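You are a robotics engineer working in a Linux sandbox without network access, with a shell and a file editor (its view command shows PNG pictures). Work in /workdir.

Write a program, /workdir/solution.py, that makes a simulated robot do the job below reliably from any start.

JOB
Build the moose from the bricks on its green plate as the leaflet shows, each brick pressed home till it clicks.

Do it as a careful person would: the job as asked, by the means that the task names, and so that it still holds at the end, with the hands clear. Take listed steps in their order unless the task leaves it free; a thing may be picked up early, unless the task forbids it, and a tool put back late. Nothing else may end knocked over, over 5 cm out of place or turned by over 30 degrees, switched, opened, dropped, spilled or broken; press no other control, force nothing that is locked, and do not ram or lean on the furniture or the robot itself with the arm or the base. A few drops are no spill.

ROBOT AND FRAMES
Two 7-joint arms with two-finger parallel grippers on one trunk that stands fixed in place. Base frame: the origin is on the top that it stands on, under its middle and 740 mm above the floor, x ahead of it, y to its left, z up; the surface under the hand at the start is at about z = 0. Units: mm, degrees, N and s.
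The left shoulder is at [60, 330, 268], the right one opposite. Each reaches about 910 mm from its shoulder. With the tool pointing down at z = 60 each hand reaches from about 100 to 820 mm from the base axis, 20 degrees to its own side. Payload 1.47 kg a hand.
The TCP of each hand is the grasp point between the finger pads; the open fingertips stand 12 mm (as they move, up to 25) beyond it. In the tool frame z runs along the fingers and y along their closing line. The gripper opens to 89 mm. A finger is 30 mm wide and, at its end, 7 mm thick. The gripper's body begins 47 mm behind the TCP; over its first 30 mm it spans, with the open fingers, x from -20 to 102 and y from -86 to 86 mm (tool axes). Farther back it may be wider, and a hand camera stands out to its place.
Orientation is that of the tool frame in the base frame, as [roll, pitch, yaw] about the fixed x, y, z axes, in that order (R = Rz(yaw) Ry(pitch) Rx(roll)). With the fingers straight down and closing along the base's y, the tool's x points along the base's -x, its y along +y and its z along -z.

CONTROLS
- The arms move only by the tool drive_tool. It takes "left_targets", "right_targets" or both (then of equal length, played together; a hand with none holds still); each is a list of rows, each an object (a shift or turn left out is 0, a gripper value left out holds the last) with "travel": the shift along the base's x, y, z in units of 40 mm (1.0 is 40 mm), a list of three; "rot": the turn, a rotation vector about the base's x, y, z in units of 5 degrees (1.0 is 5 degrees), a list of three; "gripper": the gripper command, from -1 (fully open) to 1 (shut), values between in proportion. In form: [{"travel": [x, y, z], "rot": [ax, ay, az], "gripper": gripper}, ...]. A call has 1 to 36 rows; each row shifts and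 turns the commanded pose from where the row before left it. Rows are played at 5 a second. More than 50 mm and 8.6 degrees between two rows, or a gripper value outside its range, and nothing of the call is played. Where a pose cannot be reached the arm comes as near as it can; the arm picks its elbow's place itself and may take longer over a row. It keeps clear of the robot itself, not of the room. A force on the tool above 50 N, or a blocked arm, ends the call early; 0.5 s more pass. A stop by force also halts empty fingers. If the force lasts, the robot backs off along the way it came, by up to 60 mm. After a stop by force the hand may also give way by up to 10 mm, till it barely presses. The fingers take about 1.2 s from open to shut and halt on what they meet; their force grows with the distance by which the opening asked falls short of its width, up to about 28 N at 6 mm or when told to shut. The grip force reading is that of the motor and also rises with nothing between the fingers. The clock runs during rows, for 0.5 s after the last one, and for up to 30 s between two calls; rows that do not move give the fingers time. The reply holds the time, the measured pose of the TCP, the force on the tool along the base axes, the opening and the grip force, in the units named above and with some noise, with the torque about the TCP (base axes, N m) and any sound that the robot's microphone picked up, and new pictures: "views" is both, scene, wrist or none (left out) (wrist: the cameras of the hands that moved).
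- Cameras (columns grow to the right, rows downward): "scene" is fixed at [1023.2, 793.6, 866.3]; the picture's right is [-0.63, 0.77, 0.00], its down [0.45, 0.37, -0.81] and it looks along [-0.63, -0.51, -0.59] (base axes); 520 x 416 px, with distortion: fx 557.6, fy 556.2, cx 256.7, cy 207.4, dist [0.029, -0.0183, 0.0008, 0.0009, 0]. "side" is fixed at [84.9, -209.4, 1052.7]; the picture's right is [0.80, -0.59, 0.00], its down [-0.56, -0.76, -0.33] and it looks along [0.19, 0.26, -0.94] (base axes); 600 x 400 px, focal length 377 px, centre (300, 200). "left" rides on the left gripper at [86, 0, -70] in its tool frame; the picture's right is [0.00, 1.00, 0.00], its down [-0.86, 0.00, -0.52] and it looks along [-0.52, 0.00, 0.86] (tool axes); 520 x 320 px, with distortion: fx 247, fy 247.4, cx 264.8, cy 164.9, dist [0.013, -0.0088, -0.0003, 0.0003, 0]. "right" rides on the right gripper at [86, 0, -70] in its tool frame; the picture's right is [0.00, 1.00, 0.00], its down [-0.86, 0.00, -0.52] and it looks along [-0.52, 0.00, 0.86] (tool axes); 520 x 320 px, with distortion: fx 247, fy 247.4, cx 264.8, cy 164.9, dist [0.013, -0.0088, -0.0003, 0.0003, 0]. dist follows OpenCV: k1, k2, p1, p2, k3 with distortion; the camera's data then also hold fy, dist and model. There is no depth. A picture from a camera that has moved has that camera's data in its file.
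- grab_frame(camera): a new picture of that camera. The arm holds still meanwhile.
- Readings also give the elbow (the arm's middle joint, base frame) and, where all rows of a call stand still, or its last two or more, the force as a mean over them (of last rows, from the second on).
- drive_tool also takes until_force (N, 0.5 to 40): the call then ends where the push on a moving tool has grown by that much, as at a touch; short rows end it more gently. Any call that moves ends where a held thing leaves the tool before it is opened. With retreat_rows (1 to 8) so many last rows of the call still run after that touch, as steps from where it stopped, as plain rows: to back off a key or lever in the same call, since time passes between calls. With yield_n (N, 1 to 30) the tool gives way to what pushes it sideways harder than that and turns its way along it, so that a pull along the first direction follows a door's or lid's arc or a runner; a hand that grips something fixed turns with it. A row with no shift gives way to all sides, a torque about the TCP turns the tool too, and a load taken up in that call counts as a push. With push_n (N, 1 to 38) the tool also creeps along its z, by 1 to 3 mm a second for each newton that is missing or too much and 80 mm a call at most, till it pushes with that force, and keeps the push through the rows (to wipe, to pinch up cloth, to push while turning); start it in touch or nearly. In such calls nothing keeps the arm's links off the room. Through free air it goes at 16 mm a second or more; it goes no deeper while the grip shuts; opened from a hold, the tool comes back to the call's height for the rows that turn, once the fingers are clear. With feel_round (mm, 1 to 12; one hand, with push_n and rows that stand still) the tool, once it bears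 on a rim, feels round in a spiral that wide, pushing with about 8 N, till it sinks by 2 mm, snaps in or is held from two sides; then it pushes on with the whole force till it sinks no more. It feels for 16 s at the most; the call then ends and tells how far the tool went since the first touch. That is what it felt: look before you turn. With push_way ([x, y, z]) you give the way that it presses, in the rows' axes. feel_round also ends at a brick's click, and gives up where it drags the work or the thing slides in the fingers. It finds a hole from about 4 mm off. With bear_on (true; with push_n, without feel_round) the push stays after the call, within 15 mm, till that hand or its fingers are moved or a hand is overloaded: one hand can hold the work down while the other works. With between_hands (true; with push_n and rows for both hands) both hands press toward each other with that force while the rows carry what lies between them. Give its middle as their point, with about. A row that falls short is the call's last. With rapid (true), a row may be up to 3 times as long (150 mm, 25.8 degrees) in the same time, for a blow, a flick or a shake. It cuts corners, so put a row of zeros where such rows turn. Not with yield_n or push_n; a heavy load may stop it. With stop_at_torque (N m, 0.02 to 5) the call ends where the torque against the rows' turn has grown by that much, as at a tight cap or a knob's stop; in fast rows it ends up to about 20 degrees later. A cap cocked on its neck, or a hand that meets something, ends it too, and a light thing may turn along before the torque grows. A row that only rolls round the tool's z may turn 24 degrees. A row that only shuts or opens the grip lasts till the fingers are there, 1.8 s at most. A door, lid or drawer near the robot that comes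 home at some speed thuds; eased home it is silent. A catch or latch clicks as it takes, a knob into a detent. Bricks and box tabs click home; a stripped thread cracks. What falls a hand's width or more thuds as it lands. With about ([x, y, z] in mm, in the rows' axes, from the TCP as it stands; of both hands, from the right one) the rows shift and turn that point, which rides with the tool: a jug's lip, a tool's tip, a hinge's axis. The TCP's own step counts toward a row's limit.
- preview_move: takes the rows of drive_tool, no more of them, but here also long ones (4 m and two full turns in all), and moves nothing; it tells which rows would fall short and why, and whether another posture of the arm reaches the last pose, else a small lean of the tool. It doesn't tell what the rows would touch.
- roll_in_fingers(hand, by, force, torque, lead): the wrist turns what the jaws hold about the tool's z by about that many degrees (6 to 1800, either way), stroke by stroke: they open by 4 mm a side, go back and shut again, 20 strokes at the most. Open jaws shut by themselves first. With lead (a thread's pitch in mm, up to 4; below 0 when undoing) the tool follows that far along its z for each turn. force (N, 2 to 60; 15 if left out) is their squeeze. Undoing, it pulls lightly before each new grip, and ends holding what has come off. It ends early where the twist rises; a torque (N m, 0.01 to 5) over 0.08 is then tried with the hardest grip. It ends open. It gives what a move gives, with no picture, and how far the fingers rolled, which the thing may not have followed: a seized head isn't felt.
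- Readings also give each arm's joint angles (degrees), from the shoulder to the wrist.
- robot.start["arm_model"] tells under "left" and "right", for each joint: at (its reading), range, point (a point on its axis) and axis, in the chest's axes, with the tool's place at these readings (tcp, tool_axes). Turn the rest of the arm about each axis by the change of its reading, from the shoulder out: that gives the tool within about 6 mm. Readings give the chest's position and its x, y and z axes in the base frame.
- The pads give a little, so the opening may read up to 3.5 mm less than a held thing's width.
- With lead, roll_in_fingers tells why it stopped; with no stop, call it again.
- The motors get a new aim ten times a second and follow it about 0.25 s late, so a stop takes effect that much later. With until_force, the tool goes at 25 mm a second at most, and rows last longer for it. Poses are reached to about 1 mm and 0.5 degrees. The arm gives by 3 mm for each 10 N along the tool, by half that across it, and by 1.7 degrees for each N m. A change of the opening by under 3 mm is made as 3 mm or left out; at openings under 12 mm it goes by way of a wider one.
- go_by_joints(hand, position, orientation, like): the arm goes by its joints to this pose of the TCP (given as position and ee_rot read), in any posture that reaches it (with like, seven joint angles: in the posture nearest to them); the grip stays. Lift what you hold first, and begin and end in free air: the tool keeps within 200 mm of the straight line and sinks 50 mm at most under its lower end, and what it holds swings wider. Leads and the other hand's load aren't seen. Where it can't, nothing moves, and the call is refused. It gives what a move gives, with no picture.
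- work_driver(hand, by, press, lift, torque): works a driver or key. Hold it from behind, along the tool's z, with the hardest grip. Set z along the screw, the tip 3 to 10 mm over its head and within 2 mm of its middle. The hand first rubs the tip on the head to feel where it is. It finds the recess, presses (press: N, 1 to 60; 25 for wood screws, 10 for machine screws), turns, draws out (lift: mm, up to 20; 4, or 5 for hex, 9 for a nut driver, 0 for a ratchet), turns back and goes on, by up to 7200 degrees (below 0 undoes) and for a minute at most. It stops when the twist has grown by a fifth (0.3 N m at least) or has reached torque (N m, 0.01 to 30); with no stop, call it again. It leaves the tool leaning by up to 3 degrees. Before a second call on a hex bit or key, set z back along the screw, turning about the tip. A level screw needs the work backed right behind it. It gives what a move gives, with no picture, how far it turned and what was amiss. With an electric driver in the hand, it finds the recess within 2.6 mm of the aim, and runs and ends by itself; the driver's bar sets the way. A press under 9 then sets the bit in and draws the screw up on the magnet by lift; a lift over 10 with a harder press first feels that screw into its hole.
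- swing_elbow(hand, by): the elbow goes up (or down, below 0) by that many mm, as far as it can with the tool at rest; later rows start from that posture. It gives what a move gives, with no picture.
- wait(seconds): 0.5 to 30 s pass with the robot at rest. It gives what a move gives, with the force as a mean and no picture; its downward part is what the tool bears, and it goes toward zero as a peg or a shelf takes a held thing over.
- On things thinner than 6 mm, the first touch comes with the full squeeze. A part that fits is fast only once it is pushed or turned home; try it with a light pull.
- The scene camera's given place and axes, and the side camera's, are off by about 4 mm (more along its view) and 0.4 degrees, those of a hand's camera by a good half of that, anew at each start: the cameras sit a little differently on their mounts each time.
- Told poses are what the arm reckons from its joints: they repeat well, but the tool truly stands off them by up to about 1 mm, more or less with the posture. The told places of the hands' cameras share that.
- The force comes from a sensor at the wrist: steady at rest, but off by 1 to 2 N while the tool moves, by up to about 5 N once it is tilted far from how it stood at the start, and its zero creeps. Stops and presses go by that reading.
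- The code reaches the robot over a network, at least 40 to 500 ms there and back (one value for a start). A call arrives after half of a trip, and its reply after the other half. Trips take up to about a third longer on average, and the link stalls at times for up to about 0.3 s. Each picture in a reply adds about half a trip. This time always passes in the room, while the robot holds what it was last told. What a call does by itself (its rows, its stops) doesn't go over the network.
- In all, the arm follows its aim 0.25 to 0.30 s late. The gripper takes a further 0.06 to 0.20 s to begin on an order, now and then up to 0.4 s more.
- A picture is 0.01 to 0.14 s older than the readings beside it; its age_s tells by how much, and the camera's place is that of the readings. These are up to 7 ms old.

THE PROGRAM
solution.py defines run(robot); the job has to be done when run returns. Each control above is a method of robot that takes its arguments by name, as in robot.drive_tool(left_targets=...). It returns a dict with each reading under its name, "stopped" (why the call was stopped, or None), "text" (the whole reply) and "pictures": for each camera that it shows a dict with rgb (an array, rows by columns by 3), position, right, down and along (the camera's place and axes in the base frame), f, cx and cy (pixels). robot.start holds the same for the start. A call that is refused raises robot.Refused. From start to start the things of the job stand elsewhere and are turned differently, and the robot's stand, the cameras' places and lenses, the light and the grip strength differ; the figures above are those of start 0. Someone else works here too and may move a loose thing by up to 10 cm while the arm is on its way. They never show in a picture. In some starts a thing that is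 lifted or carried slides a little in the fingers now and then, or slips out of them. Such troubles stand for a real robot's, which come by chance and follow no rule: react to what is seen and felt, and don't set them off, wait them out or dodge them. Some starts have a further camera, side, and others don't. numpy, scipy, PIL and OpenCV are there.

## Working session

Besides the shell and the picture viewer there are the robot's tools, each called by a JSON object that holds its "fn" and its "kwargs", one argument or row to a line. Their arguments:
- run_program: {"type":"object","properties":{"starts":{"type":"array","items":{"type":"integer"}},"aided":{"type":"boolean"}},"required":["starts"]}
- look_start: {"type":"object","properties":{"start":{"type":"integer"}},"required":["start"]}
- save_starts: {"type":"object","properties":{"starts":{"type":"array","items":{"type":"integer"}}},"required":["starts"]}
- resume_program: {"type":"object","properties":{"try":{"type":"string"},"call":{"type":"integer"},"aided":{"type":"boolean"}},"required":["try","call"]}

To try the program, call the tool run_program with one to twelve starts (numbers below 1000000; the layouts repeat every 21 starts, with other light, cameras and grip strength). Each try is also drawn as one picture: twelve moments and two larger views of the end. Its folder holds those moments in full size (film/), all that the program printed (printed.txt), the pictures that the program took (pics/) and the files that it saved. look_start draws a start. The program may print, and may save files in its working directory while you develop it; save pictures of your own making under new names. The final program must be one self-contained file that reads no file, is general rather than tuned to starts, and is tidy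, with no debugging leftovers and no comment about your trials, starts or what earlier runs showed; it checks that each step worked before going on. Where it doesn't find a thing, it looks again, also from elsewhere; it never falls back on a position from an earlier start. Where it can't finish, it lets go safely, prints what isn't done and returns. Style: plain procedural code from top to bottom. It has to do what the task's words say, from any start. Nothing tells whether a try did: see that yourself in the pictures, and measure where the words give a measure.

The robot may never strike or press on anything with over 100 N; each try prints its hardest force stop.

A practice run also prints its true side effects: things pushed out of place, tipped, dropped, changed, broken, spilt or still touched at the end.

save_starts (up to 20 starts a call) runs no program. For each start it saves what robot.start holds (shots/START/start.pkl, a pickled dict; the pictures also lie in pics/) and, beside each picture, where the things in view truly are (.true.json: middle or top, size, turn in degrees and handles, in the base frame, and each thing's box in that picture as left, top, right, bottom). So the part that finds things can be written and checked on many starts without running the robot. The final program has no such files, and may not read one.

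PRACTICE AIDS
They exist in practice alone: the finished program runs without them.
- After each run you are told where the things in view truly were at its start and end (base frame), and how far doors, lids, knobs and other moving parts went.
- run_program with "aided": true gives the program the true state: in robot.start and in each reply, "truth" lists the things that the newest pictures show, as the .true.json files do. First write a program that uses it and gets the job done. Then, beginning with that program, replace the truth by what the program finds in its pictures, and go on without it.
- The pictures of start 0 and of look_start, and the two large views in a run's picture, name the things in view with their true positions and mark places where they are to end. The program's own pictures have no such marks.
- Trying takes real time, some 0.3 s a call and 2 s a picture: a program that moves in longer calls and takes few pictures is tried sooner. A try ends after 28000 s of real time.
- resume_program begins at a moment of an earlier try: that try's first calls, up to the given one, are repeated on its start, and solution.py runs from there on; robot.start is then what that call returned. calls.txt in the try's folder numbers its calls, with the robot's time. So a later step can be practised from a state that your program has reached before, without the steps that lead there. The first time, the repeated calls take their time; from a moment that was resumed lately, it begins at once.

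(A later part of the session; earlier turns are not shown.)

```bash
cd /workdir/w && wc -l *.py && cat mk.sh && cat vis.py
```

```text
    15 all.py
    67 base.py
    13 cam.py
    36 dev.py
    16 exp.py
    19 geo.py
    39 hook.py
    17 leaf.py
    10 lst.py
   619 main.py
    13 mont.py
   261 mot.py
    25 sv.py
    10 t1.py
    12 t10.py
    15 t11.py
     7 t12.py
    14 t13.py
    10 t14.py
    25 t2.py
    11 t3.py
    23 t4.py
    14 t5.py
     8 t6.py
    15 t7.py
    36 t8.py
    24 t9.py
    15 t_noise.py
   634 vis.py
  2023 total
#!/bin/bash
# dev build: mk.sh [extra.py]
cd /workdir/w; cat vis.py mot.py main.py hook.py $1 > ../solution.py; python3 -m pyflakes ../solution.py 2>/dev/null; python3 -c "import ast;ast.parse(open('/workdir/solution.py').read())"
from itertools import product

import cv2
import numpy as np
from scipy import fft
from scipy.optimize import linear_sum_assignment
from scipy.spatial.transform import Rotation

# Sizes of the bricks and of the mat, in mm.
PITCH, HIGH, THIN, PLAY = 16.0, 19.2, 6.4, 0.1
STUD_HIGH, STUD_R, HOLE_R, LIP, WALL = 4.2, 4.75, 3.0, 3.5, 2.0
MAT = 9.0

# The leaflet in its order: colour, shape, middle in stud columns and rows of the plate, height above the plate, turn.
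LEAFLET = [
    ('grey', '2x2', 1.5, 1.5, 0, 0), ('grey', '2x2', 5.5, 1.5, 0, 0), ('white', '2x2', 8.5, 4.5, 0, 0),
    ('brown', '2x2', 1.5, 1.5, HIGH, 0), ('brown', '2x2', 5.5, 1.5, HIGH, 0), ('white', '2x2', 8.5, 4.5, HIGH, 0),
    ('brown', '2x6', 3.5, 1.5, 2 * HIGH, 0), ('yellow', '2x2', 8.5, 4.5, 2 * HIGH, 0),
    ('brown', '2x3', 2, 1.5, 3 * HIGH, 0), ('brown', '2x4', 5.5, 1.5, 3 * HIGH, 0),
    ('brown', 'slope', 3.5, 1.5, 4 * HIGH, 180), ('brown', '2x4', 6.5, 1.5, 4 * HIGH, 0),
    ('brown', '2x2', 5.5, 1.5, 5 * HIGH, 0), ('black', 'long slope', 8, 1.5, 5 * HIGH, 0),
    ('beige', 'flat', 5.5, 1.5, 6 * HIGH, 90),
    ('beige', 'slope', 5.5, -0.5, 6 * HIGH + THIN, 90), ('beige', 'slope', 5.5, 3.5, 6 * HIGH + THIN, -90),
    ('beige', 'round', 6, -1, 7 * HIGH + THIN, 0), ('beige', 'round', 6, 4, 7 * HIGH + THIN, 0),
]
COLOURS = {'grey': (148, 150, 138), 'white': (248, 253, 223), 'brown': (110, 68, 18), 'yellow': (236, 170, 22),
           'beige': (228, 205, 132), 'black': (40, 31, 16), 'mat': (120, 170, 150), 'wood': (238, 205, 130)}

X, Y, Z = np.eye(3)
SIDE = {'left': 1, 'right': -1}
AREA, CELL = ((-80, -760), (620, 760)), 4
OUTER, INNER, LIMB = 0, 1, 2

DOWN = np.diag([-1.0, 1, -1])
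OPEN, WRIST, SHOULDER, REST, LOW, FAR = 88.7, 200, (60, 330), (230, 620, 280), 76, 30
LOOK, LIFT, HOVER = 70, 40, 30
SURVEY = [(330, 520, 90), (330, 330, 90), (310, 160, 90), (400, 140, 10), (410, 150, 180), (410, 470, 180), (270, 530, 180),
          (100, 570, 180), (330, 520, -90), (330, 320, -90), (300, 120, -120), (270, 140, 180), (120, 130, 180), (120, 150, 135)]
CALIBRATION = [(-130, 100), (-45, 140), (45, 100), (130, 140)]
NAMES = sorted({piece[1] for piece in LEAFLET})

MOUNT = {hand: np.eye(4) for hand in SIDE}
AIM, NOW, SCENE = {}, {}, {}


# ---------------------------------------------------------------- geometry

def turn(vector):
    return Rotation.from_rotvec(vector, degrees=True).as_matrix()


def turn_of(matrix):
    return Rotation.from_matrix(matrix).as_rotvec(degrees=True)


def pose(place=(0, 0, 0), rotation=np.eye(3)):
    frame = np.eye(4)
    frame[:3, :3], frame[:3, 3] = rotation, place
    return frame


def inverse(frame):
    return pose(-frame[:3, 3] @ frame[:3, :3], frame[:3, :3].T)


def apply(frame, points):
    return points @ frame[:3, :3].T + frame[:3, 3]


def nudged(frame, step):
    return pose(frame[:3, 3] + step[:3], turn(step[3:]) @ frame[:3, :3])


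def difference(frame, other):
    return np.r_[frame[:3, 3] - other[:3, 3], turn_of(frame[:3, :3] @ other[:3, :3].T)]


def unit(vectors):
    return vectors / (np.linalg.norm(vectors, axis=-1, keepdims=True) + 1e-9)


def angle_between(first, second):
    return np.degrees(np.arccos(np.clip(unit(first) @ unit(second), -1, 1)))


def grid_points(low, high, step, z):
    xs, ys = np.meshgrid(np.arange(low[0], high[0], step), np.arange(low[1], high[1], step), indexing='ij')
    return np.dstack([xs, ys, np.full(xs.shape, z)]).astype(float)


def box(frame, low, high):
    low, high = np.array(low, float), np.array(high, float)
    return frame @ pose((low + high) / 2), (high - low) / 2


def rod(start, end, radius):
    axis = unit(end - start)
    across = unit(np.cross(axis, X if abs(axis[0]) < 0.9 else Y))
    frame = pose(start, np.c_[across, np.cross(axis, across), axis])
    return box(frame, (-radius, -radius, 0), (radius, radius, np.linalg.norm(end - start)))


def first_hit(eye, rays, boxes):
    """Where each ray first enters a box, in lengths of that ray."""
    nearest = np.full(len(rays), np.inf)
    for frame, half in boxes:
        origin = (eye - frame[:3, 3]) @ frame[:3, :3]
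        slope = 1 / (frame[:3, :3].T @ rays.T + 1e-12)
        middle, spread = -origin[:, None] * slope, half[:, None] * np.abs(slope)
        enter, leave = (middle - spread).max(0), (middle + spread).min(0)
        nearest = np.where((enter < leave) & (enter > 0), np.minimum(nearest, enter), nearest)
    return nearest


# ---------------------------------------------------------------- shapes
# An edge point is a row: place, direction, the normals of its two faces, its kind, its weight,
# the response that chance would give it, and whether it belongs to the body.

def line_edge(start, end, first, second, traits):
    count = max(1, round(np.linalg.norm(end - start) / 2.5))
    return [np.r_[start + (end - start) * (k + 0.5) / count, unit(end - start), first, second, traits] for k in range(count)]


def ring_edge(middle, radius, face, outward, traits):
    spokes = turn(np.outer(np.linspace(0, 360, round(2.5 * radius), endpoint=False), Z)) @ X
    return [np.r_[middle + radius * spoke, np.cross(Z, spoke), face, outward * spoke, traits] for spoke in spokes]


def barrel_edges(middle, radius, height):
    edges = []
    for angle in range(0, 360, 15):
        foot = middle + radius * turn(Z * angle) @ X
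        edges += line_edge(foot, foot + Z * height, turn(Z * (angle - 7.5)) @ X, turn(Z * (angle + 7.5)) @ X, (LIMB, 1, 0, 1))
    return edges


def make_shape(long, wide, height, sloped=False):
    """A piece with its origin in the middle of its underside; a slope falls toward x."""
    a, b = long * PITCH / 2 - PLAY, wide * PITCH / 2 - PLAY
    body, faint = (OUTER, 1, 0.03, 1), (OUTER, 0.7, 0.3, 1)
    edges = []
    if long == 1:
        edges += ring_edge(Z * height, a, Z, 1, body) + ring_edge(Z * 0, a, -Z, 1, body) + ring_edge(Z * 0, STUD_R, -Z, 0, body)
        edges += barrel_edges(Z * 0, a, height) + barrel_edges(Z * height, STUD_R, STUD_HIGH)
    else:
        far_end = [(a, LIP), (PITCH - a, height)] if sloped else [(a, height)]
        profile = np.array([(x, 0, z) for x, z in [(-a, 0), (a, 0), *far_end, (-a, height)]])
        following = np.roll(profile, -1, 0)
        normals = unit(np.cross(Y, profile - following)) * -1
        for k, corner in enumerate(profile):
            edges += line_edge(corner - b * Y, corner + b * Y, normals[k - 1], normals[k], faint if sloped and k in (2, 3) else body)
            for side in (-Y, Y):
                edges += line_edge(corner + b * side, following[k] + b * side, normals[k], side, body)
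    studs = np.array([((i - (long - 1) / 2) * PITCH, (j - (wide - 1) / 2) * PITCH, height)
                      for i in range(1 if sloped else long) for j in range(wide)])
    for foot in studs:
        edges += ring_edge(foot + Z * STUD_HIGH, STUD_R, Z, 1, (OUTER, 0.3, 0.2, 0))
        edges += ring_edge(foot + Z * STUD_HIGH, HOLE_R, Z, 0, (OUTER, 0.7, 0.25, 0))
        edges += ring_edge(foot, STUD_R, Z, 1, (INNER, 0.5, 0.3, 0))
    return {'edges': np.array(edges), 'studs': studs, 'half': np.array([a, b, height / 2]), 'height': height, 'sloped': sloped, 'long': long,
            'radius': a if long == 1 else np.hypot(a, b), 'repeat': 360 if sloped else 0 if long == 1 else 90 if long == wide else 180}


SHAPES = {'2x2': make_shape(2, 2, HIGH), '2x3': make_shape(3, 2, HIGH), '2x4': make_shape(4, 2, HIGH), '2x6': make_shape(6, 2, HIGH),
          'flat': make_shape(6, 2, THIN), 'slope': make_shape(2, 2, HIGH, True), 'long slope': make_shape(3, 2, HIGH, True),
          'round': make_shape(1, 1, HIGH), 'plate': make_shape(10, 6, THIN)}


def corners(shape):
    a, b, h = shape['half']
    return np.array([(x, y, z) for x in (-a, a) for y in (-b, b) for z in (0, 2 * h)])


def middle_of(shape, frame):
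    return apply(frame, Z * shape['height'] / 2)


def footprint(shape, frame, points):
    """How far points lie outside a piece, seen from above."""
    hull = cv2.convexHull(apply(frame, corners(shape))[:, :2].astype(np.float32))[:, 0]
    sides = unit(np.roll(hull, -1, 0) - hull) @ [[0, -1], [1, 0]]
    return ((points[..., None, :2] - hull) * sides).sum(-1).max(-1)


def resting(shape, rotation, place, ground):
    points = corners(shape) @ rotation.T
    return pose(np.r_[place[:2] - points[:, :2].mean(0), ground - points[:, 2].min()], rotation)


def finger_reach(width):
    return np.interp(width, [0, 16, 32, 40, 50, 70, 89], [24.3, 25.3, 24.7, 24.0, 22.8, 18.6, 12.1])


def hand_boxes(tool, width):
    """The gripper as boxes: first the two fingers, then their links, the body and the camera."""
    tip, inner = finger_reach(width), width / 2
    sides = [tool, tool @ pose(rotation=turn(Z * 180))]
    boxes = [box(side, (-15, inner, tip - 30), (15, inner + 8, tip)) for side in sides]
    boxes += [box(side, (-15, inner, tip - 60), (15, inner + 16, tip - 25)) for side in sides]
    boxes += [box(side, (-18, inner, tip - 100), (18, inner + 42, tip - 55)) for side in sides]
    return boxes + [box(tool, (-24, -52, -80), (24, 52, -47)), box(tool, (-40, -52, -230), (40, 52, -80)),
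                    box(tool, (-58, -18, -115), (-30, 18, -72)), box(tool, (35, -22, -125), (108, 22, -58))]


def drum(frame, radius, low, high):
    """An upright cylinder as four boxes."""
    return [box(frame @ pose(rotation=turn(Z * yaw)), (-0.93 * radius, -0.39 * radius, low), (0.93 * radius, 0.39 * radius, high))
            for yaw in (0, 45, 90, 135)]


def stand_boxes():
    boxes = drum(pose(), 51, 0, 45) + [box(pose(), (-115, -28, 40), (70, 28, 97)), rod(Z * 90, np.array([-150, 0, 620.0]), 20)]
    for side in SIDE.values():
        foot = pose((SHOULDER[0], SHOULDER[1] * side, 0))
        boxes += drum(foot, 53, 0, 330) + drum(foot, 65, 0, 11) + [box(foot, (-100, -40, 0), (0, 40, 60))]
    return boxes


STAND = stand_boxes()


# ---------------------------------------------------------------- pictures

def make_view(picture, hand, tool):
    """A hand camera's picture without distortion, with its edges."""
    f, cx, cy = picture['f'], picture['cx'], picture['cy']
    size = picture['rgb'].shape[1::-1]
    lens = np.array([[f, 0, cx], [0, picture.get('fy', f), cy], [0, 0, 1]])
    maps = cv2.initUndistortRectifyMap(lens, np.array(picture.get('dist', np.zeros(5)), float), None,
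                                       np.array([[f, 0, cx], [0, f, cy], [0, 0, 1]]), size, cv2.CV_32FC1)
    rgb = cv2.remap(picture['rgb'].astype(np.float32), *maps, cv2.INTER_CUBIC, borderMode=cv2.BORDER_REPLICATE).clip(0, 255)
    smooth, level = cv2.GaussianBlur(rgb, (0, 0), 0.6), cv2.GaussianBlur(rgb, (0, 0), 2.5) + 14
    gx, gy = (cv2.Scharr(smooth, -1, *way) / 32 / level for way in ((1, 0), (0, 1)))
    tensor = np.dstack([(gx * gx).mean(2), (gx * gy).mean(2), (gy * gy).mean(2)])
    dimness = (level ** -2).mean(2)
    grain = np.percentile((tensor[..., 0] + tensor[..., 2]) / dimness, 20)
    tensor /= (0.022 ** 2 + 4 * grain * dimness)[..., None]
    field = np.dstack([tensor[..., 0] - tensor[..., 2], 2 * tensor[..., 1]]) / (tensor[..., :1] + tensor[..., 2:] + 1)
    axes = Rotation.from_matrix(np.c_[picture['right'], picture['down'], picture['along']]).as_matrix()
    return {'hand': hand, 'tool': tool, 'told': pose(picture['position'], axes), 'f': f, 'centre': np.array([cx, cy]),
            'rgb': rgb.astype(np.uint8), 'tensor': tensor.astype(np.float16), 'field': field.astype(np.float16),
            'depth': np.full(rgb.shape[:2], 1e4, np.float16)}


def screened(view, boxes):
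    """The view with what lies behind these boxes counted as unseen."""
    eye, size = camera(view), view['depth'].shape
    rows, columns = np.mgrid[1:size[0]:2, 1:size[1]:2]
    rays = np.c_[(np.c_[columns.ravel(), rows.ravel()] - view['centre']) / view['f'], np.ones(rows.size)] @ eye[:3, :3].T
    depth = first_hit(eye[:3, 3], rays, boxes).reshape(rows.shape).clip(0, 1e4).astype(np.float32)
    depth = cv2.resize(cv2.erode(depth, np.ones((5, 5))), size[::-1], interpolation=cv2.INTER_NEAREST)
    return dict(view, depth=np.minimum(view['depth'], depth).astype(np.float16))


def camera(view):
    return view['told'] @ MOUNT[view['hand']]


def project(view, points):
    """Pixels and depths of points, and whether the camera sees them."""
    frame = camera(view)
    local = (points - frame[:3, 3]) @ frame[:3, :3]
    depth = np.maximum(local[..., 2], 1e-3)
    pixels = view['centre'] + view['f'] * local[..., :2] / depth[..., None]
    rows, columns = view['depth'].shape
    inside = (np.abs(pixels - [columns / 2, rows / 2]) < [columns / 2 - 4, rows / 2 - 4]).all(-1)
    at = np.where(inside[..., None], pixels, 0).astype(int)
    return pixels, depth, inside & (depth < view['depth'][at[..., 1], at[..., 0]])


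def sample(image, pixels, blur=0.0):
    grid = np.clip(pixels, 0, np.array(image.shape[1::-1]) - 1).reshape(len(pixels), -1, 2)
    low, high = (grid.min((0, 1)) - 3 * blur).clip(0).astype(int), (grid.max((0, 1)) + 3 * blur).astype(int) + 2
    patch = image[low[1]:high[1], low[0]:high[0]].astype(np.float32)
    if blur:
        patch = cv2.GaussianBlur(patch, (0, 0), blur)
    values = cv2.remap(patch, (grid - low).astype(np.float32), None, cv2.INTER_LINEAR, borderMode=cv2.BORDER_REPLICATE)
    return values.reshape(pixels.shape[:-1] + image.shape[2:])


def best_views(views, place, most=5, radius=18):
    """The views that show a place nearest, most fully and in the best light."""
    ring = place + radius * np.array([[0, 0, 0], X, Y, -X, -Y])
    rated = []
    for k, view in enumerate(views):
        pixels, _, seen = project(view, ring)
        if seen.mean() > 0.5:
            light = min(sample(view['rgb'], pixels).mean() + 5, 50)
            rated.append((-seen.mean() ** 2 * light ** 0.5 / np.linalg.norm(camera(view)[:3, 3] - place), k))
    return [views[k] for _, k in sorted(rated)[:most]]


# ---------------------------------------------------------------- fitting shapes to pictures

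def facing(edges, eye):
    """Which edge points show from an eye, and which of them lie on the outline."""
    sight = eye[..., None, :] - edges[:, :3]
    first, second = (sight * edges[:, 6:9]).sum(-1) > 0, (sight * edges[:, 9:12]).sum(-1) > 0
    return np.choose(edges[:, 12].astype(int), [first | second, first & second, first ^ second]), first ^ second
< truncated lines 334-378 >
...p.maximum(2 * across - energy, 0) / (energy + 2.5)
    size = np.sqrt(across)
    before, here, after = size[:, :-2], size[:, 1:-1], size[:, 2:]
    offset = steps[1:-1] + np.clip(0.5 * (after - before) / np.maximum(2 * here - before - after, 1e-6), -0.5, 0.5)
    merit = ((here >= before) & (here > after)) * quality[:, 1:-1] * np.exp(-0.5 * (offset / window[:, None]) ** 2)
    best = np.arange(len(points)), merit.argmax(1)
    push = np.c_[normals, -((pixels - view['centre']) * normals).sum(1) / view['f']] @ camera(view)[:3, :3].T * scale[:, None]
    return np.c_[push, np.cross(points, push)], offset[best], weights * merit[best] ** 2 / (merit.sum(1) + 1e-6)


def about(frame):
    """Turns a small motion about a frame's origin (mm, degrees) into a twist about the base's origin."""
    twist = np.eye(6)
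    twist[:3, 3:] = np.cross(np.eye(3), frame[:3, 3])
    twist[:, 3:] *= np.pi / 180
    return twist


def refine(views, edges, start, freedom, reaches=(2.5, 2, 1.5, 1, 1, 0.7), boxes=lambda frame: (), axes=np.eye(3)):
    """Draw a pose onto the views' edges; freedom tells how far it may shift along and turn about the axes."""
    both = np.kron(np.eye(2), axes)
    frame, stiffness = start, both @ np.diag(1 / np.array(freedom, float) ** 2) @ both.T
    for reach in reaches:
        slopes, offsets, weights = map(np.concatenate, zip(*[edge_equations(view, edges, frame, reach, boxes(frame)) for view in views]))
        slopes = slopes @ about(frame)
        weighted = slopes.T * weights / 2
        frame = nudged(frame, np.linalg.solve(weighted @ slopes + stiffness, weighted @ offsets - stiffness @ difference(frame, start)))
    return frame


def search(views, shape, frames, shift, step=1.5):
    """The best of these poses of a shape when each may slide level by up to shift, with its score."""
    edges, frames = shape['edges'], np.array(frames)
    middle = middle_of(shape, frames[0]) + Z * 0.3 * shape['height']
    size = fft.next_fast_len(int(2 * (shape['radius'] + shift + 14) / step))
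    low = middle[:2] - size * step / 2
    points = edges[:, :3] @ frames[:, :3, :3].transpose(0, 2, 1) + frames[:, None, :3, 3]
    tangents = edges[:, 3:6] @ frames[:, :3, :3].transpose(0, 2, 1)
    spectrum, norm = 0, 1e-6
    for view in views:
        eye = camera(view)[:3, 3]
        pixels, depth, seen = project(view, grid_points(low, low + (size - 0.5) * step, step, middle[2]))
        scale = view['f'] / max(depth[size // 2, size // 2], 60)
        field = sample(view['field'], pixels, 0.6 * step * scale) * seen[..., None]
        along = (project(view, points + tangents * 0.5)[0] - project(view, points)[0]) @ [1, 1j] * 2 / scale
        weights = edges[:, 13] * np.abs(along).clip(0, 1.2) * facing(edges, ((eye - frames[:, :3, 3])[:, None] @ frames[:, :3, :3])[:, 0])[0]
        cast = eye + (points - eye) * ((middle[2] - eye[2]) / (points[..., 2:] - eye[2]))
        cells = np.rint((cast[..., :2] - low) / step).astype(int) % size
        templates = np.zeros((len(frames), size, size), np.complex64)
        np.add.at(templates, (np.arange(len(frames))[:, None], cells[..., 0], cells[..., 1]),
                  (-weights * np.exp(2j * np.angle(along))).astype(np.complex64))
        spectrum = spectrum + fft.fft2(templates, overwrite_x=True).conj() * fft.fft2(field[..., 0] + 1j * field[..., 1])
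        norm = norm + weights.sum(1)
    slides = np.arange(-int(shift / step), int(shift / step) + 1)
    scores = fft.ifft2(spectrum, overwrite_x=True).real[:, slides[:, None], slides] / np.sqrt(norm)[:, None, None]
    k, i, j = np.unravel_index(scores.argmax(), scores.shape)
    return scores[k, i, j], pose((slides[i] * step, slides[j] * step, 0)) @ frames[k]


def calibrate(views, frame):
    """Fit the mounts of both hand cameras and the plate's pose to views of the plate."""
    edges = SHAPES['plate']['edges']
    mounts = np.concatenate([difference(MOUNT[hand], pose()) for hand in SIDE])
    stiffness = np.r_[[1e-3] * 6, np.tile([1 / 5, 1 / 5, 1 / 16, 12, 12, 12], 2)]
    for reach in (7, 7, 5, 4, 3, 3, 2, 2, 1.5, 1, 1, 0.7):
        normal, pull = np.diag(stiffness), -stiffness * np.r_[np.zeros(6), mounts]
        for view in views:
            slopes, offsets, weights = edge_equations(view, edges[edges[:, 15] > 0] if reach > 2.5 else edges, frame, reach)
            eye, first = camera(view), 6 if view['hand'] == 'left' else 12
            full = np.zeros((len(slopes), 18))
            full[:, :6] = slopes @ about(frame)
            full[:, first:first + 6] = -slopes @ about(eye) @ np.kron(np.eye(2), eye[:3, :3])
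            weighted = full.T * weights * 20 / (weights.sum() + 20)
            normal, pull = normal + weighted @ full, pull + weighted @ offsets
        step = np.linalg.solve(normal, pull)
        frame, mounts = nudged(frame, step[:6]), mounts + step[6:]
        MOUNT.update(left=nudged(pose(), mounts[:6]), right=nudged(pose(), mounts[6:]))
    return frame


# ---------------------------------------------------------------- finding things

def chart(views, measure, z):
    """Each view's measure on the cells of the work area, and how well the view sees each cell."""
    points = grid_points(*AREA, CELL, z)
    values, weights = [], []
    for view in views:
        pixels, _, seen = project(view, points)
        values.append(sample(measure(view), pixels))
        weights.append((seen * (250 / np.linalg.norm(points - camera(view)[:3, 3], axis=-1)) ** 3).astype(np.float32))
    return np.array(values), np.array(weights)


def mosaic(views):
    colours, weights = chart(views, lambda view: cv2.GaussianBlur(view['rgb'], (0, 0), 1.2), MAT)
    weights = weights * (colours.mean(-1) + 5)
    return cv2.split(np.einsum('vxyc,vxy->xyc', colours, weights) / (weights.sum(0)[..., None] + 0.1))


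def cornerness(view):
    tensor = view['tensor'].astype(np.float32)
    tensor /= tensor[..., :1] + tensor[..., 2:] + 10
    xx, xy, yy = cv2.split(cv2.GaussianBlur(tensor, (0, 0), 5))
    return xx + yy - np.hypot(xx - yy, 2 * xy)


def clutter(views):
    """How much the views agree that something with corners lies on each cell."""
    values, weights = chart(views, cornerness, 20)
    mean = np.exp((np.log(values + 0.02) * weights).sum(0) / (weights.sum(0) + 1e-6)) * (weights.sum(0) > 0.1)
    return cv2.GaussianBlur(mean, (0, 0), 1.5)


def peak(values):
    return np.r_[AREA[0] + CELL * np.array(np.unravel_index(values.argmax(), values.shape)), 0.0]


def find_mat(views):
    red, green, _ = mosaic(views)
    mask = cv2.morphologyEx((green > 1.08 * red).astype(np.uint8), cv2.MORPH_OPEN, np.ones((3, 3)))
    count, labels, stats, _ = cv2.connectedComponentsWithStats(mask)
    if count < 2:
        return None
    mask = labels == 1 + stats[1:, cv2.CC_STAT_AREA].argmax()
    mask &= (mask.sum(1) > 0.45 * mask.sum(1).max())[:, None] & (mask.sum(0) > 0.45 * mask.sum(0).max())
    middle, sides, angle = cv2.minAreaRect(np.argwhere(mask).astype(np.float32) * CELL)
    return pose(np.r_[np.add(middle, AREA[0]), 0], turn(Z * angle)), np.array(sides) / 2 - 1


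def off_mat(mat, points):
    """How far points lie outside the mat (below 0: inside)."""
    frame, half = mat
    return (np.abs(apply(inverse(frame), points)[..., :2]) - half).max(-1)


def find_plate(views):
    red, green, blue = mosaic(views)
    place = peak(cv2.blur((green - np.maximum(red, blue)).clip(0, None), (24, 24)))
    shape = SHAPES['plate']
    return search(best_views(views, place, 4, 60), shape, [resting(shape, turn(Z * yaw), place, MAT - 2) for yaw in range(0, 180, 3)], 50, 2.5)[1]


def stances(shape, place, mat):
    """The poses in which a piece may rest around a place, in groups of one tilt and height."""
    frame, half = mat
    radius, gap, local = shape['radius'], off_mat(mat, place), apply(inverse(frame), place)
    bases = [(np.eye(3), shape['repeat'])] + [(turn(Y * 90), 360)] * (shape['long'] == 1)
    groups = []
    for base, repeat in bases:
        spins = turn(np.outer(np.linspace(0, repeat, max(1, round(repeat * max(radius, 18) / 260)), endpoint=False), Z)) @ base
        for ground in [0.0] * int(gap > -10) + [MAT] * int(gap < radius):
            groups.append([resting(shape, spin, place, ground) for spin in spins])
        for axis in (0, 1):
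            if max(gap, abs(abs(local[axis]) - half[axis])) < radius + 10:
                hinge = np.cross(Z, frame[:3, axis] * np.sign(local[axis]))
                groups += [[resting(shape, turn(hinge * tilt) @ spin, place, 0) for spin in spins] for tilt in (11, 23)]
    return groups


def tint(views, shape, frame, mat):
    """A piece's colour in the light that the ground around it shows, as logarithms."""
    a, b, h = shape['half']
    if shape['sloped']:
        spots = [(x, y, np.interp(x, [PITCH - a, a], [HIGH, LIP])) for x in (20 - a, a - 6) for y in (-9, 0, 9)]
    elif shape['long'] == 1:
        spots = [(x, y, 2 * h) for x in (-4.4, 4.4) for y in (-4.4, 4.4)]
    else:
        spots = [(x, y, 2 * h) for x in np.arange(PITCH - a, a - 8, PITCH) for y in (-12, 0, 12)] + [(4 - a, 0, 2 * h), (a - 4, 0, 2 * h)]
    spots = apply(frame, np.array(spots))
    around = grid_points(frame[:2, 3] - a - 30, frame[:2, 3] + a + 30, 5, 0).reshape(-1, 3)
    gap, side = footprint(shape, frame, around), off_mat(mat, around)
    near = (gap > 6) & (gap < 18) & (np.abs(side) > 8)
    around, on_mat = around[near], side[near] < 0
    around[:, 2] = MAT * on_mat
    ground = np.log(np.where(on_mat[:, None], COLOURS['mat'], COLOURS['wood']))
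    values, weights = [], []
    for view in views:
        eye = camera(view)[:3, 3]
        pixels, _, seen = project(view, spots)
        beside, _, free = project(view, around)
        free &= first_hit(eye, around - eye, [box(frame, (-a - 2, -b - 2, 0), (a + 2, b + 2, 2 * h + 6))]) > 1
        if seen.sum() > 2 and free.sum() > 5:
            light = np.log(sample(view['rgb'], beside[free]) + 4) - ground[free]
            values.append(np.median(np.log(sample(view['rgb'], pixels[seen]) + 4), 0) - np.median(light, 0))
            weights.append(np.exp(2 * min(np.percentile(light.mean(1), 20), -0.3)))
    if not values:
        return None
    return np.percentile(values, 40, axis=0, weights=weights, method='inverted_cdf')


def colour_gap(shade, colour):
    if shade is None:
        return 0.5
    gap = shade - np.log(COLOURS[colour])
    return np.hypot(1.5 * gap[:2].mean(), 0.6 * (gap[0] - gap[2]))


def guesses(views, place, mat, names):
    """Shapes and poses that might explain what lies at a place."""
    views = best_views(views, place * [1, 1, 0] + Z * 18)
    if not views:
        return []
    rough = [(*search(views[:4], SHAPES[name], group, SHAPES[name]['half'][0] + 6), name)
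             for name in names for group in stances(SHAPES[name], place, mat)]
    rough.sort(key=lambda item: -item[0])
    found = []
    for k, (score, start, name) in enumerate(rough):
        if score < 0.45 * rough[0][0] * (name != 'round') or sum(other[2] == name for other in rough[:k]) >= 3:
            continue
        shape = SHAPES[name]
        level = abs(off_mat(mat, start[:3, 3])) > shape['radius'] + 5
        for start in [start] + [start @ pose(Z * HIGH, turn(Y * 180))] * int(name == 'round' and start[2, 2] < 0.5):
            frame = refine(views, shape['edges'], start, [5, 5, 1, 0.3, 0.3, 10] if level else [5, 5, 3, 6, 6, 10], (2.5, 2, 1.5, 1, 1))
            score, mean = evidence(views, shape['edges'], frame)
            if mean > 0.06 and clear_of_stand(apply(frame, corners(shape) * 0.7)).all():
                found.append({'shape': name, 'pose': frame, 'score': score, 'mean': mean})
    return found


def clear_of_stand(points):
    """Whether points lie ahead of the table's rear edge and beside the feet of the arms and the trunk."""
    x, y = points[..., 0], np.abs(points[..., 1])
    return (x > -50) & (np.hypot(x - 60, y - 330) > 62) & (np.hypot(x, y) > 50) & ((x > 60) | (np.abs(y - 330) > 45))


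def settle(pool, known):
    """The best guesses that don't overlap, each with the other shapes that it might have."""
    things = []
    for guess in sorted(pool, key=lambda item: -item['score']):
        if any(overlap(guess, other) for other in known):
            continue
        rivals = [thing for thing in things if overlap(guess, thing)]
        if not rivals:
            things.append(dict(guess, options={guess['shape']: guess}))
        elif len(rivals) == 1:
            rivals[0]['options'].setdefault(guess['shape'], guess)
    return things


def overlap(first, second):
    if np.linalg.norm(first['pose'][:2, 3] - second['pose'][:2, 3]) > SHAPES[first['shape']]['radius'] + SHAPES[second['shape']]['radius'] + 20:
        return False

    def inside(one, other):
        spots = np.array([(x, y, 1) for x in np.linspace(-0.85, 0.85, 7) for y in (-0.8, 0, 0.8)]) * SHAPES[one['shape']]['half']
        return (footprint(SHAPES[other['shape']], other['pose'], apply(one['pose'], spots)) < -2).any()
    return inside(first, second) or inside(second, first)


def find_things(views, mat, known, names, region, tries):
    """Things in a region of the chart that aren't among the known ones, the clearest first."""
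    cells = grid_points(*AREA, CELL, 0)
    busy = clutter(views) * region
    pool, things = [], []
    for _ in range(tries):
        for thing in known + [thing for thing in things if thing['mean'] > 0.2]:
            busy[footprint(SHAPES[thing['shape']], thing['pose'], cells) < 15] = 0
        if busy.max() < 0.08:
            break
        place = peak(busy)
        busy[np.linalg.norm(cells - place, axis=-1) < 22] = 0
        pool += guesses(views, place, mat, names)
        things = settle(pool, known)
    for thing in things:
        shape = SHAPES[thing['shape']]
        thing['tint'] = tint(best_views(views, middle_of(shape, thing['pose']), 7), shape, thing['pose'], mat)
    return things


def likeness(thing, colour, name):
    """How well a thing passes for a piece of the leaflet; below 0 it doesn't."""
    if name not in thing['options']:
        return -1
    option = thing['options'][name]
    return 2 * option['score'] / thing['score'] - 1.9 + 1.8 * min(option['mean'] / 0.25, 1) - min(colour_gap(thing['tint'], colour), 1.2)


def match_up(things, wanted):
    """For each wanted piece the thing that is taken for it, or None."""
    merit = np.array([[likeness(thing, *piece[:2]) for thing in things] + [0.0] * len(wanted) for piece in wanted])
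    return [things[k] if k < len(things) else None for k in linear_sum_assignment(-merit)[1]]


def far_edge(mat):
    return apply(mat[0], np.array([(x, y, 0) for x in (-1, 1) for y in (-1, 1)]) * np.r_[mat[1], 0])[:, 0].max()


def work_region(mat):
    cells = grid_points(*AREA, CELL, 0)
    region = (cells[..., 0] < far_edge(mat) - 15) & (np.abs(cells[..., 1] - mat[0][1, 3]) < 520)
    return region & (cv2.erode(clear_of_stand(cells).astype(np.uint8), np.ones((7, 7))) > 0)
```

```bash
cd /workdir/w && cat mot.py && cat hook.py
```

```text
# ---------------------------------------------------------------- the arms

def order(control, **arguments):
    NOW['reading'] = getattr(NOW['robot'], control)(**arguments)
    NOW['clicks'] += sum('click' in line for line in NOW['reading']['text'].splitlines() if line.startswith('heard'))
    if any(l.startswith('heard') and l != 'heard: click' for l in heard()): note('  ', heard())  #dev
    return NOW['reading']


def tool_of(hand):
    reading = NOW['reading']
    return pose(reading[hand + '_position'], Rotation.from_euler('xyz', reading[hand + '_ee_rot'], degrees=True).as_matrix())


def width_of(hand):
    return NOW['reading'][hand + '_grip_width']


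def force_of(hand):
    return np.array(NOW['reading'][hand + '_contact_force'])


def other_hand(hand):
    return 'left' if hand == 'right' else 'right'


def hanging(place, yaw):
    return pose(place, turn(Z * yaw) @ DOWN)


def backed(frame, by):
    return frame @ pose(-Z * by)


def raised(frame, by):
    return pose(Z * by) @ frame


def posture(hand, frame):
    """The wrist's distance and azimuth from the shoulder, the tool's height, its twist against the arm and its lean."""
    wrist = apply(frame, -WRIST * Z) - (SHOULDER[0], SHOULDER[1] * SIDE[hand], 0)
    azimuth = np.degrees(np.arctan2(wrist[1], wrist[0]))
    lean = unit(np.cross(-Z, frame[:3, 2])) * angle_between(-Z, frame[:3, 2])
    ahead = turn(-lean) @ frame[:3, 0]
    twist = (np.degrees(np.arctan2(ahead[1], ahead[0])) - azimuth + 180) % 360 - 180
    return np.r_[np.hypot(wrist[0], wrist[1]), azimuth, frame[2, 3], twist, lean]


def from_posture(hand, values):
    distance, azimuth, height, twist = values[:4]
    rotation = turn(values[4:]) @ turn(Z * (twist + azimuth + 180)) @ DOWN
    wrist = turn(Z * azimuth) @ X * distance + (SHOULDER[0], SHOULDER[1] * SIDE[hand], 0)
    return pose(np.r_[wrist[:2] + WRIST * rotation[:2, 2], height], rotation)


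def between(hand, start, end, step=46, swing=8):
    """Poses from after start to end, swinging about the shoulder and never across the wrist's stop."""
    first = posture(hand, start)
    change = posture(hand, end) - first
    if abs(change[3]) > 345:
        change[3] -= 360 * np.sign(change[3])
    trial = [from_posture(hand, first + change * part) for part in np.linspace(0, 1, 9)]
    steps = np.array([difference(b, a) for a, b in zip(trial, trial[1:])])
    count = int(8 * max(np.linalg.norm(steps[:, :3], axis=1).max() / step, np.linalg.norm(steps[:, 3:], axis=1).max() / swing)) + 1
    return [from_posture(hand, first + change * (k + 1) / count) for k in range(count)]


def rows_through(hand, frames, **pace):
    poses = [AIM[hand]]
    for frame in frames:
        poses += between(hand, poses[-1], frame, **pace)
    steps = [difference(b, a) for a, b in zip(poses, poses[1:])]
    return [{'travel': (step[:3] / 40).tolist(), 'rot': (step[3:] / 5).tolist()} for step in steps]


def in_reach(hand, frames):
    try:
        text = NOW['robot'].preview_move(**{hand + '_targets': rows_through(hand, frames, step=130, swing=35)})['text']
    except NOW['robot'].Refused:
        note('   refused', __import__('sys').exc_info()[1])  #dev
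        return False
    NOW['preview'] = text  #dev
    return 'every row is in reach' in text


def command(hand, frames, width=None, step=46, **options):
    """Send the tool through poses; tells whether nothing stopped it."""
    rows = rows_through(hand, frames, step=step)
    if width is not None:
        rows[0]['gripper'] = 1 - 2 * width / OPEN
    for first in range(0, len(rows), 36):
        if order('drive_tool', **{hand + '_targets': rows[first:first + 36]}, **options)['stopped']:
            if options.get('until_force', 9) > 2: note('  stopped', hand, NOW['reading']['stopped'][:90], np.round(difference(tool_of(hand), frames[-1]), 1))  #dev
            AIM[hand] = tool_of(hand)
            return False
    AIM[hand] = frames[-1]
    return True


def drive(hand, frames, width=None, step=46, **options):
    """Move the tool through poses in free air; tells whether it got to the last."""
    if not command(hand, frames, width, step, **options):
        return False
    miss = difference(tool_of(hand), frames[-1])
    if np.linalg.norm(miss[:3]) < 4 and np.linalg.norm(miss[3:]) < 2:
        return True
    note('  missed', hand, np.round(miss, 1), heard())  #dev
    AIM[hand] = tool_of(hand)
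    return False


def steady(hand):
    """The motors follow their aim in coarse steps, so a reading at rest only draws the reckoned aim part of the way."""
    AIM[hand] = nudged(AIM[hand], 0.45 * difference(tool_of(hand), AIM[hand]))


def home_in(hand, frame):
    """Correct the tool's place till it lies over a pose."""
    for _ in range(4):
        if np.linalg.norm(difference(tool_of(hand), frame)[:2]) < 0.45:
            break
        steady(hand)
        drive(hand, [frame])


def set_width(hand, width):
    order('drive_tool', **{hand + '_targets': [{'gripper': 1 - 2 * width / OPEN}]})


def go_by_joints(hand, frame):
    """Take a pose with the elbow up and in line with the hand."""
    _, azimuth, _, twist = posture(hand, frame)[:4]
    try:
        order('go_by_joints', hand=hand, position=frame[:3, 3].tolist(),
              orientation=Rotation.from_matrix(frame[:3, :3]).as_euler('xyz', degrees=True).tolist(),
              like=[-SIDE[hand] * azimuth, -15, 0, 125, 0, 70, SIDE[hand] * twist])
    except NOW['robot'].Refused:
        note('  joints refused', __import__('sys').exc_info()[1])  #dev
        return
    AIM[hand] = tool_of(hand)


def snapshot(hand):
    other = other_hand(hand)
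    view = make_view(NOW['reading']['pictures'][hand], hand, tool_of(hand))
    blockers = hand_boxes(tool_of(hand), width_of(hand))[:6] + hand_boxes(tool_of(other), width_of(other)) + STAND
    keep(view, hand, blockers)  #dev
    return screened(view, blockers)


def look(hand):
    order('drive_tool', **{hand + '_targets': [{}]}, views='wrist')
    steady(hand)
    return snapshot(hand)


# ---------------------------------------------------------------- keeping clear

def shape_boxes(name, frame, studs=STUD_HIGH, grow=0.0):
    a, b, h = SHAPES[name]['half'] + grow
    top = 2 * h - grow + studs
    if SHAPES[name]['sloped']:
        return [box(frame, (-a, -b, -grow), (PITCH - a, b, top)), box(frame, (-a, -b, -grow), (a, b, LIP + grow))] + [
            box(frame @ pose((a, 0, LIP + grow), turn(Y * np.degrees(np.arctan2(HIGH - LIP, 2 * a - PITCH)))),
                (-np.hypot(HIGH - LIP, 2 * a - PITCH), -b, -LIP), (0, b, 0))]
    if name == 'round':
        return drum(frame, a, -grow, top)
    return [box(frame, (-a, -b, -grow), (a, b, top))]


def seat(piece):
    """Where a piece of the leaflet belongs, in the plate's frame."""
    _, _, column, row, height, yaw = piece
    return pose(((column - 4.5) * PITCH, (row - 2.5) * PITCH, THIN + height), turn(Z * yaw))


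def model_boxes(plate, built, **sizes):
    return shape_boxes('plate', plate, **sizes) + [part for piece in built for part in shape_boxes(piece[1], plate @ seat(piece), **sizes)]


def ground_boxes():
    frame, half = SCENE['mat']
    return [box(pose(), (-60, -900, -50), (900, 900, 0)), box(frame, (*-half, 0), (*half, MAT))]


def obstacles(without=None):
    """The things on the table, as boxes."""
    leaflet = box(pose((far_edge(SCENE['mat']), SCENE['mat'][0][1, 3], 0), turn(Y * 25)), (0, -330, 0), (60, 330, 310))
    loose = [part for thing in SCENE['loose'] if thing is not without for part in shape_boxes(thing['shape'], thing['pose'])]
    return [leaflet] + loose + model_boxes(SCENE['plate'], SCENE['built'])


def gaps(boxes, others):
    """The gap from each box to the nearest of the others (below 0: they overlap), by separating axes."""
    first, first_half = map(np.array, zip(*boxes))
    second, second_half = map(np.array, zip(*others))
    apart = first[:, None, :3, 3] - second[:, :3, 3]
    outside = np.linalg.norm((np.abs(np.einsum('nmi,mij->nmj', apart, second[:, :3, :3])) - second_half).clip(0), axis=-1)
    n, m = np.nonzero(outside - np.linalg.norm(first_half, axis=1)[:, None] < FAR)
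    one, two = first[n, :3, :3].transpose(0, 2, 1), second[m, :3, :3].transpose(0, 2, 1)
    axes = np.concatenate([one, two, unit(np.cross(one[:, :, None], two[:, None]).reshape(-1, 9, 3))], 1)
    spans = np.abs(axes @ one.transpose(0, 2, 1)) @ first_half[n, :, None] + np.abs(axes @ two.transpose(0, 2, 1)) @ second_half[m, :, None]
    separation = np.where(np.linalg.norm(axes, axis=-1) > 0.5, (np.abs(axes @ apart[n, m, :, None]) - spans)[..., 0], -np.inf).max(1)
    nearest = np.full(len(first), float(FAR))
    np.minimum.at(nearest, n, separation)
    return nearest


def carried_boxes(tool, width, load):
    return hand_boxes(tool, width) + (shape_boxes(load['shape'], tool @ load['grip']) if load else [])


def route(hand, start, end, width, load, others):
    """Poses that lead from start to end as low as the things on the table allow, or None."""
    way = [start] + between(hand, start, end, 35, 16)
    others = others + ground_boxes()
    heights = []
    for frame in way[1:-1]:
        for height in range(LOW, 330, 15):
            boxes = carried_boxes(raised(frame, height - frame[2, 3]), width, load)
            if gaps(boxes, others).min() > 16 and gaps(boxes, STAND).min() > 2:
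                heights.append(height)
                break
        else:
            return None
    heights = np.array([start[2, 3], *heights, end[2, 3]])
    needed = np.r_[0, heights[1:-1], 0]
    heights = np.maximum.reduce([heights, np.roll(needed, 1), np.roll(needed, -1)])
    heights = np.minimum(np.maximum.accumulate(heights), np.maximum.accumulate(heights[::-1])[::-1])
    bends = [k for k in range(len(way)) if k in (0, len(way) - 1) or np.ptp(heights[k - 1:k + 2]) > 0.1]
    frames = [raised(way[k], heights[k] - way[k][2, 3]) for k in bends] + [end]
    return [frame for before, frame in zip([start] + frames, frames) if np.abs(difference(frame, before)).max() > 0.1] or [end]


def travel(hand, end, width=None):
    """Bring the hand and what it holds to a pose; tells whether it got there."""
    frames = route(hand, AIM[hand], end, width_of(hand) if width is None else width, SCENE['load'].get(hand), obstacles())
    return frames is not None and in_reach(hand, frames) and drive(hand, frames, width)


def park(hand):
    """Bring a hand to its place of rest and set its elbow."""
    values = posture(hand, hanging((REST[0], REST[1] * SIDE[hand], REST[2]), 0))
    values[3] = np.clip(posture(hand, AIM[hand])[3], -100, 100)
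    rest = from_posture(hand, values)
    if np.linalg.norm(AIM[hand][:3, 3] - rest[:3, 3]) > 20:
        if not travel(hand, rest):
            note('  park by joints', hand, NOW.get('preview', '')[-200:])  #dev
            drive(hand, [backed(AIM[hand], 60)])
            drive(hand, [raised(AIM[hand], max(REST[2] - AIM[hand][2, 3], 0))])
        go_by_joints(hand, rest)


def make_ready(hand):
    """Clear the way for a hand, and unwind its shoulder if it has to be."""
    park(other_hand(hand))
    if abs(NOW['reading'][hand + '_joint angles'][2]) > 70:
        note('  unwind', hand, NOW['reading'][hand + '_joint angles'])  #dev
        park(hand)


# ---- dev hook
import pickle as _pk, os as _os, glob as _gl, time as _tm
_T0 = _tm.time()
_N = {'view': 0, 'cp': 0}
np.set_printoptions(suppress=True, linewidth=200)
def note(*a):
    print(*[str(x).replace('  ', ' ').replace('  ', ' ') if isinstance(x, np.ndarray) else x for x in a], flush=True)
def heard():
    return [l[:260] for l in NOW['reading']['text'].split('\n') if not any(l.startswith(k) for k in ('left_', 'right_', 'chest', 'clock', 'truth', 'left joints', 'right joints'))]
def keep(view, hand, blockers):
    _os.makedirs('v', exist_ok=True)
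    r = NOW['reading']
    if 'truth' in r: NOW['truth'] = r['truth']
    _pk.dump(dict(pic=r['pictures'][hand], hand=hand, tool=view['tool'], width=width_of(hand), blockers=blockers, MOUNT=dict(MOUNT), SCENE=SCENE, clock=r['clock'], truth=r.get('truth')), open('v/%03d.pkl' % _N['view'], 'wb'))
    _N['view'] += 1
def against(name, frame):
    tag = 'v%d' % (_N['view'] - 1)
    T = NOW.get('truth')
    if not T: return tag
    c = apply(frame, Z * (SHAPES[name]['height'] + STUD_HIGH) / 2)
    T = [t for t in T if ('base plate' in t['name']) == (name == 'plate')]
    if not T: return tag
    t = min(T, key=lambda t: np.linalg.norm(t['centre'] - c))
    if np.linalg.norm(t['centre'] - c) > 15: return tag
    return tag + ' err %s %.1f' % (np.round(c - t['centre'], 1).tolist(), (np.degrees(np.arctan2(frame[1, 0], frame[0, 0])) - t['yaw'] + 45) % 90 - 45)
def checkpoint(tag, **more):
    _os.makedirs('cp', exist_ok=True)
    _pk.dump(dict(tag=tag, MOUNT=dict(MOUNT), AIM=AIM, SCENE=SCENE, more=more, clock=NOW['reading']['clock']), open('cp/%07.1f_%s%d.pkl' % (NOW['reading']['clock'], tag, len(SCENE['built'])), 'wb'))
def resume():
    if NOW['reading']['clock'] < 1: return False
    c = _pk.load(open(open('/workdir/w/resume.txt').read().strip(), 'rb'))
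    MOUNT.update(c['MOUNT']); SCENE.update(c['SCENE']); NOW['more'] = c['more']; AIM.update(c.get('AIM', {}))
    note('resumed', c['tag'], c['clock'], NOW['reading']['clock'])
    return True
def final_check():
    import resource
    note('END built', len(SCENE['built']), 'clock', NOW['reading']['clock'], 'real', int(_tm.time() - _T0), 'cpu', int(_tm.process_time()), 'MB', resource.getrusage(0).ru_maxrss // 1024)
```

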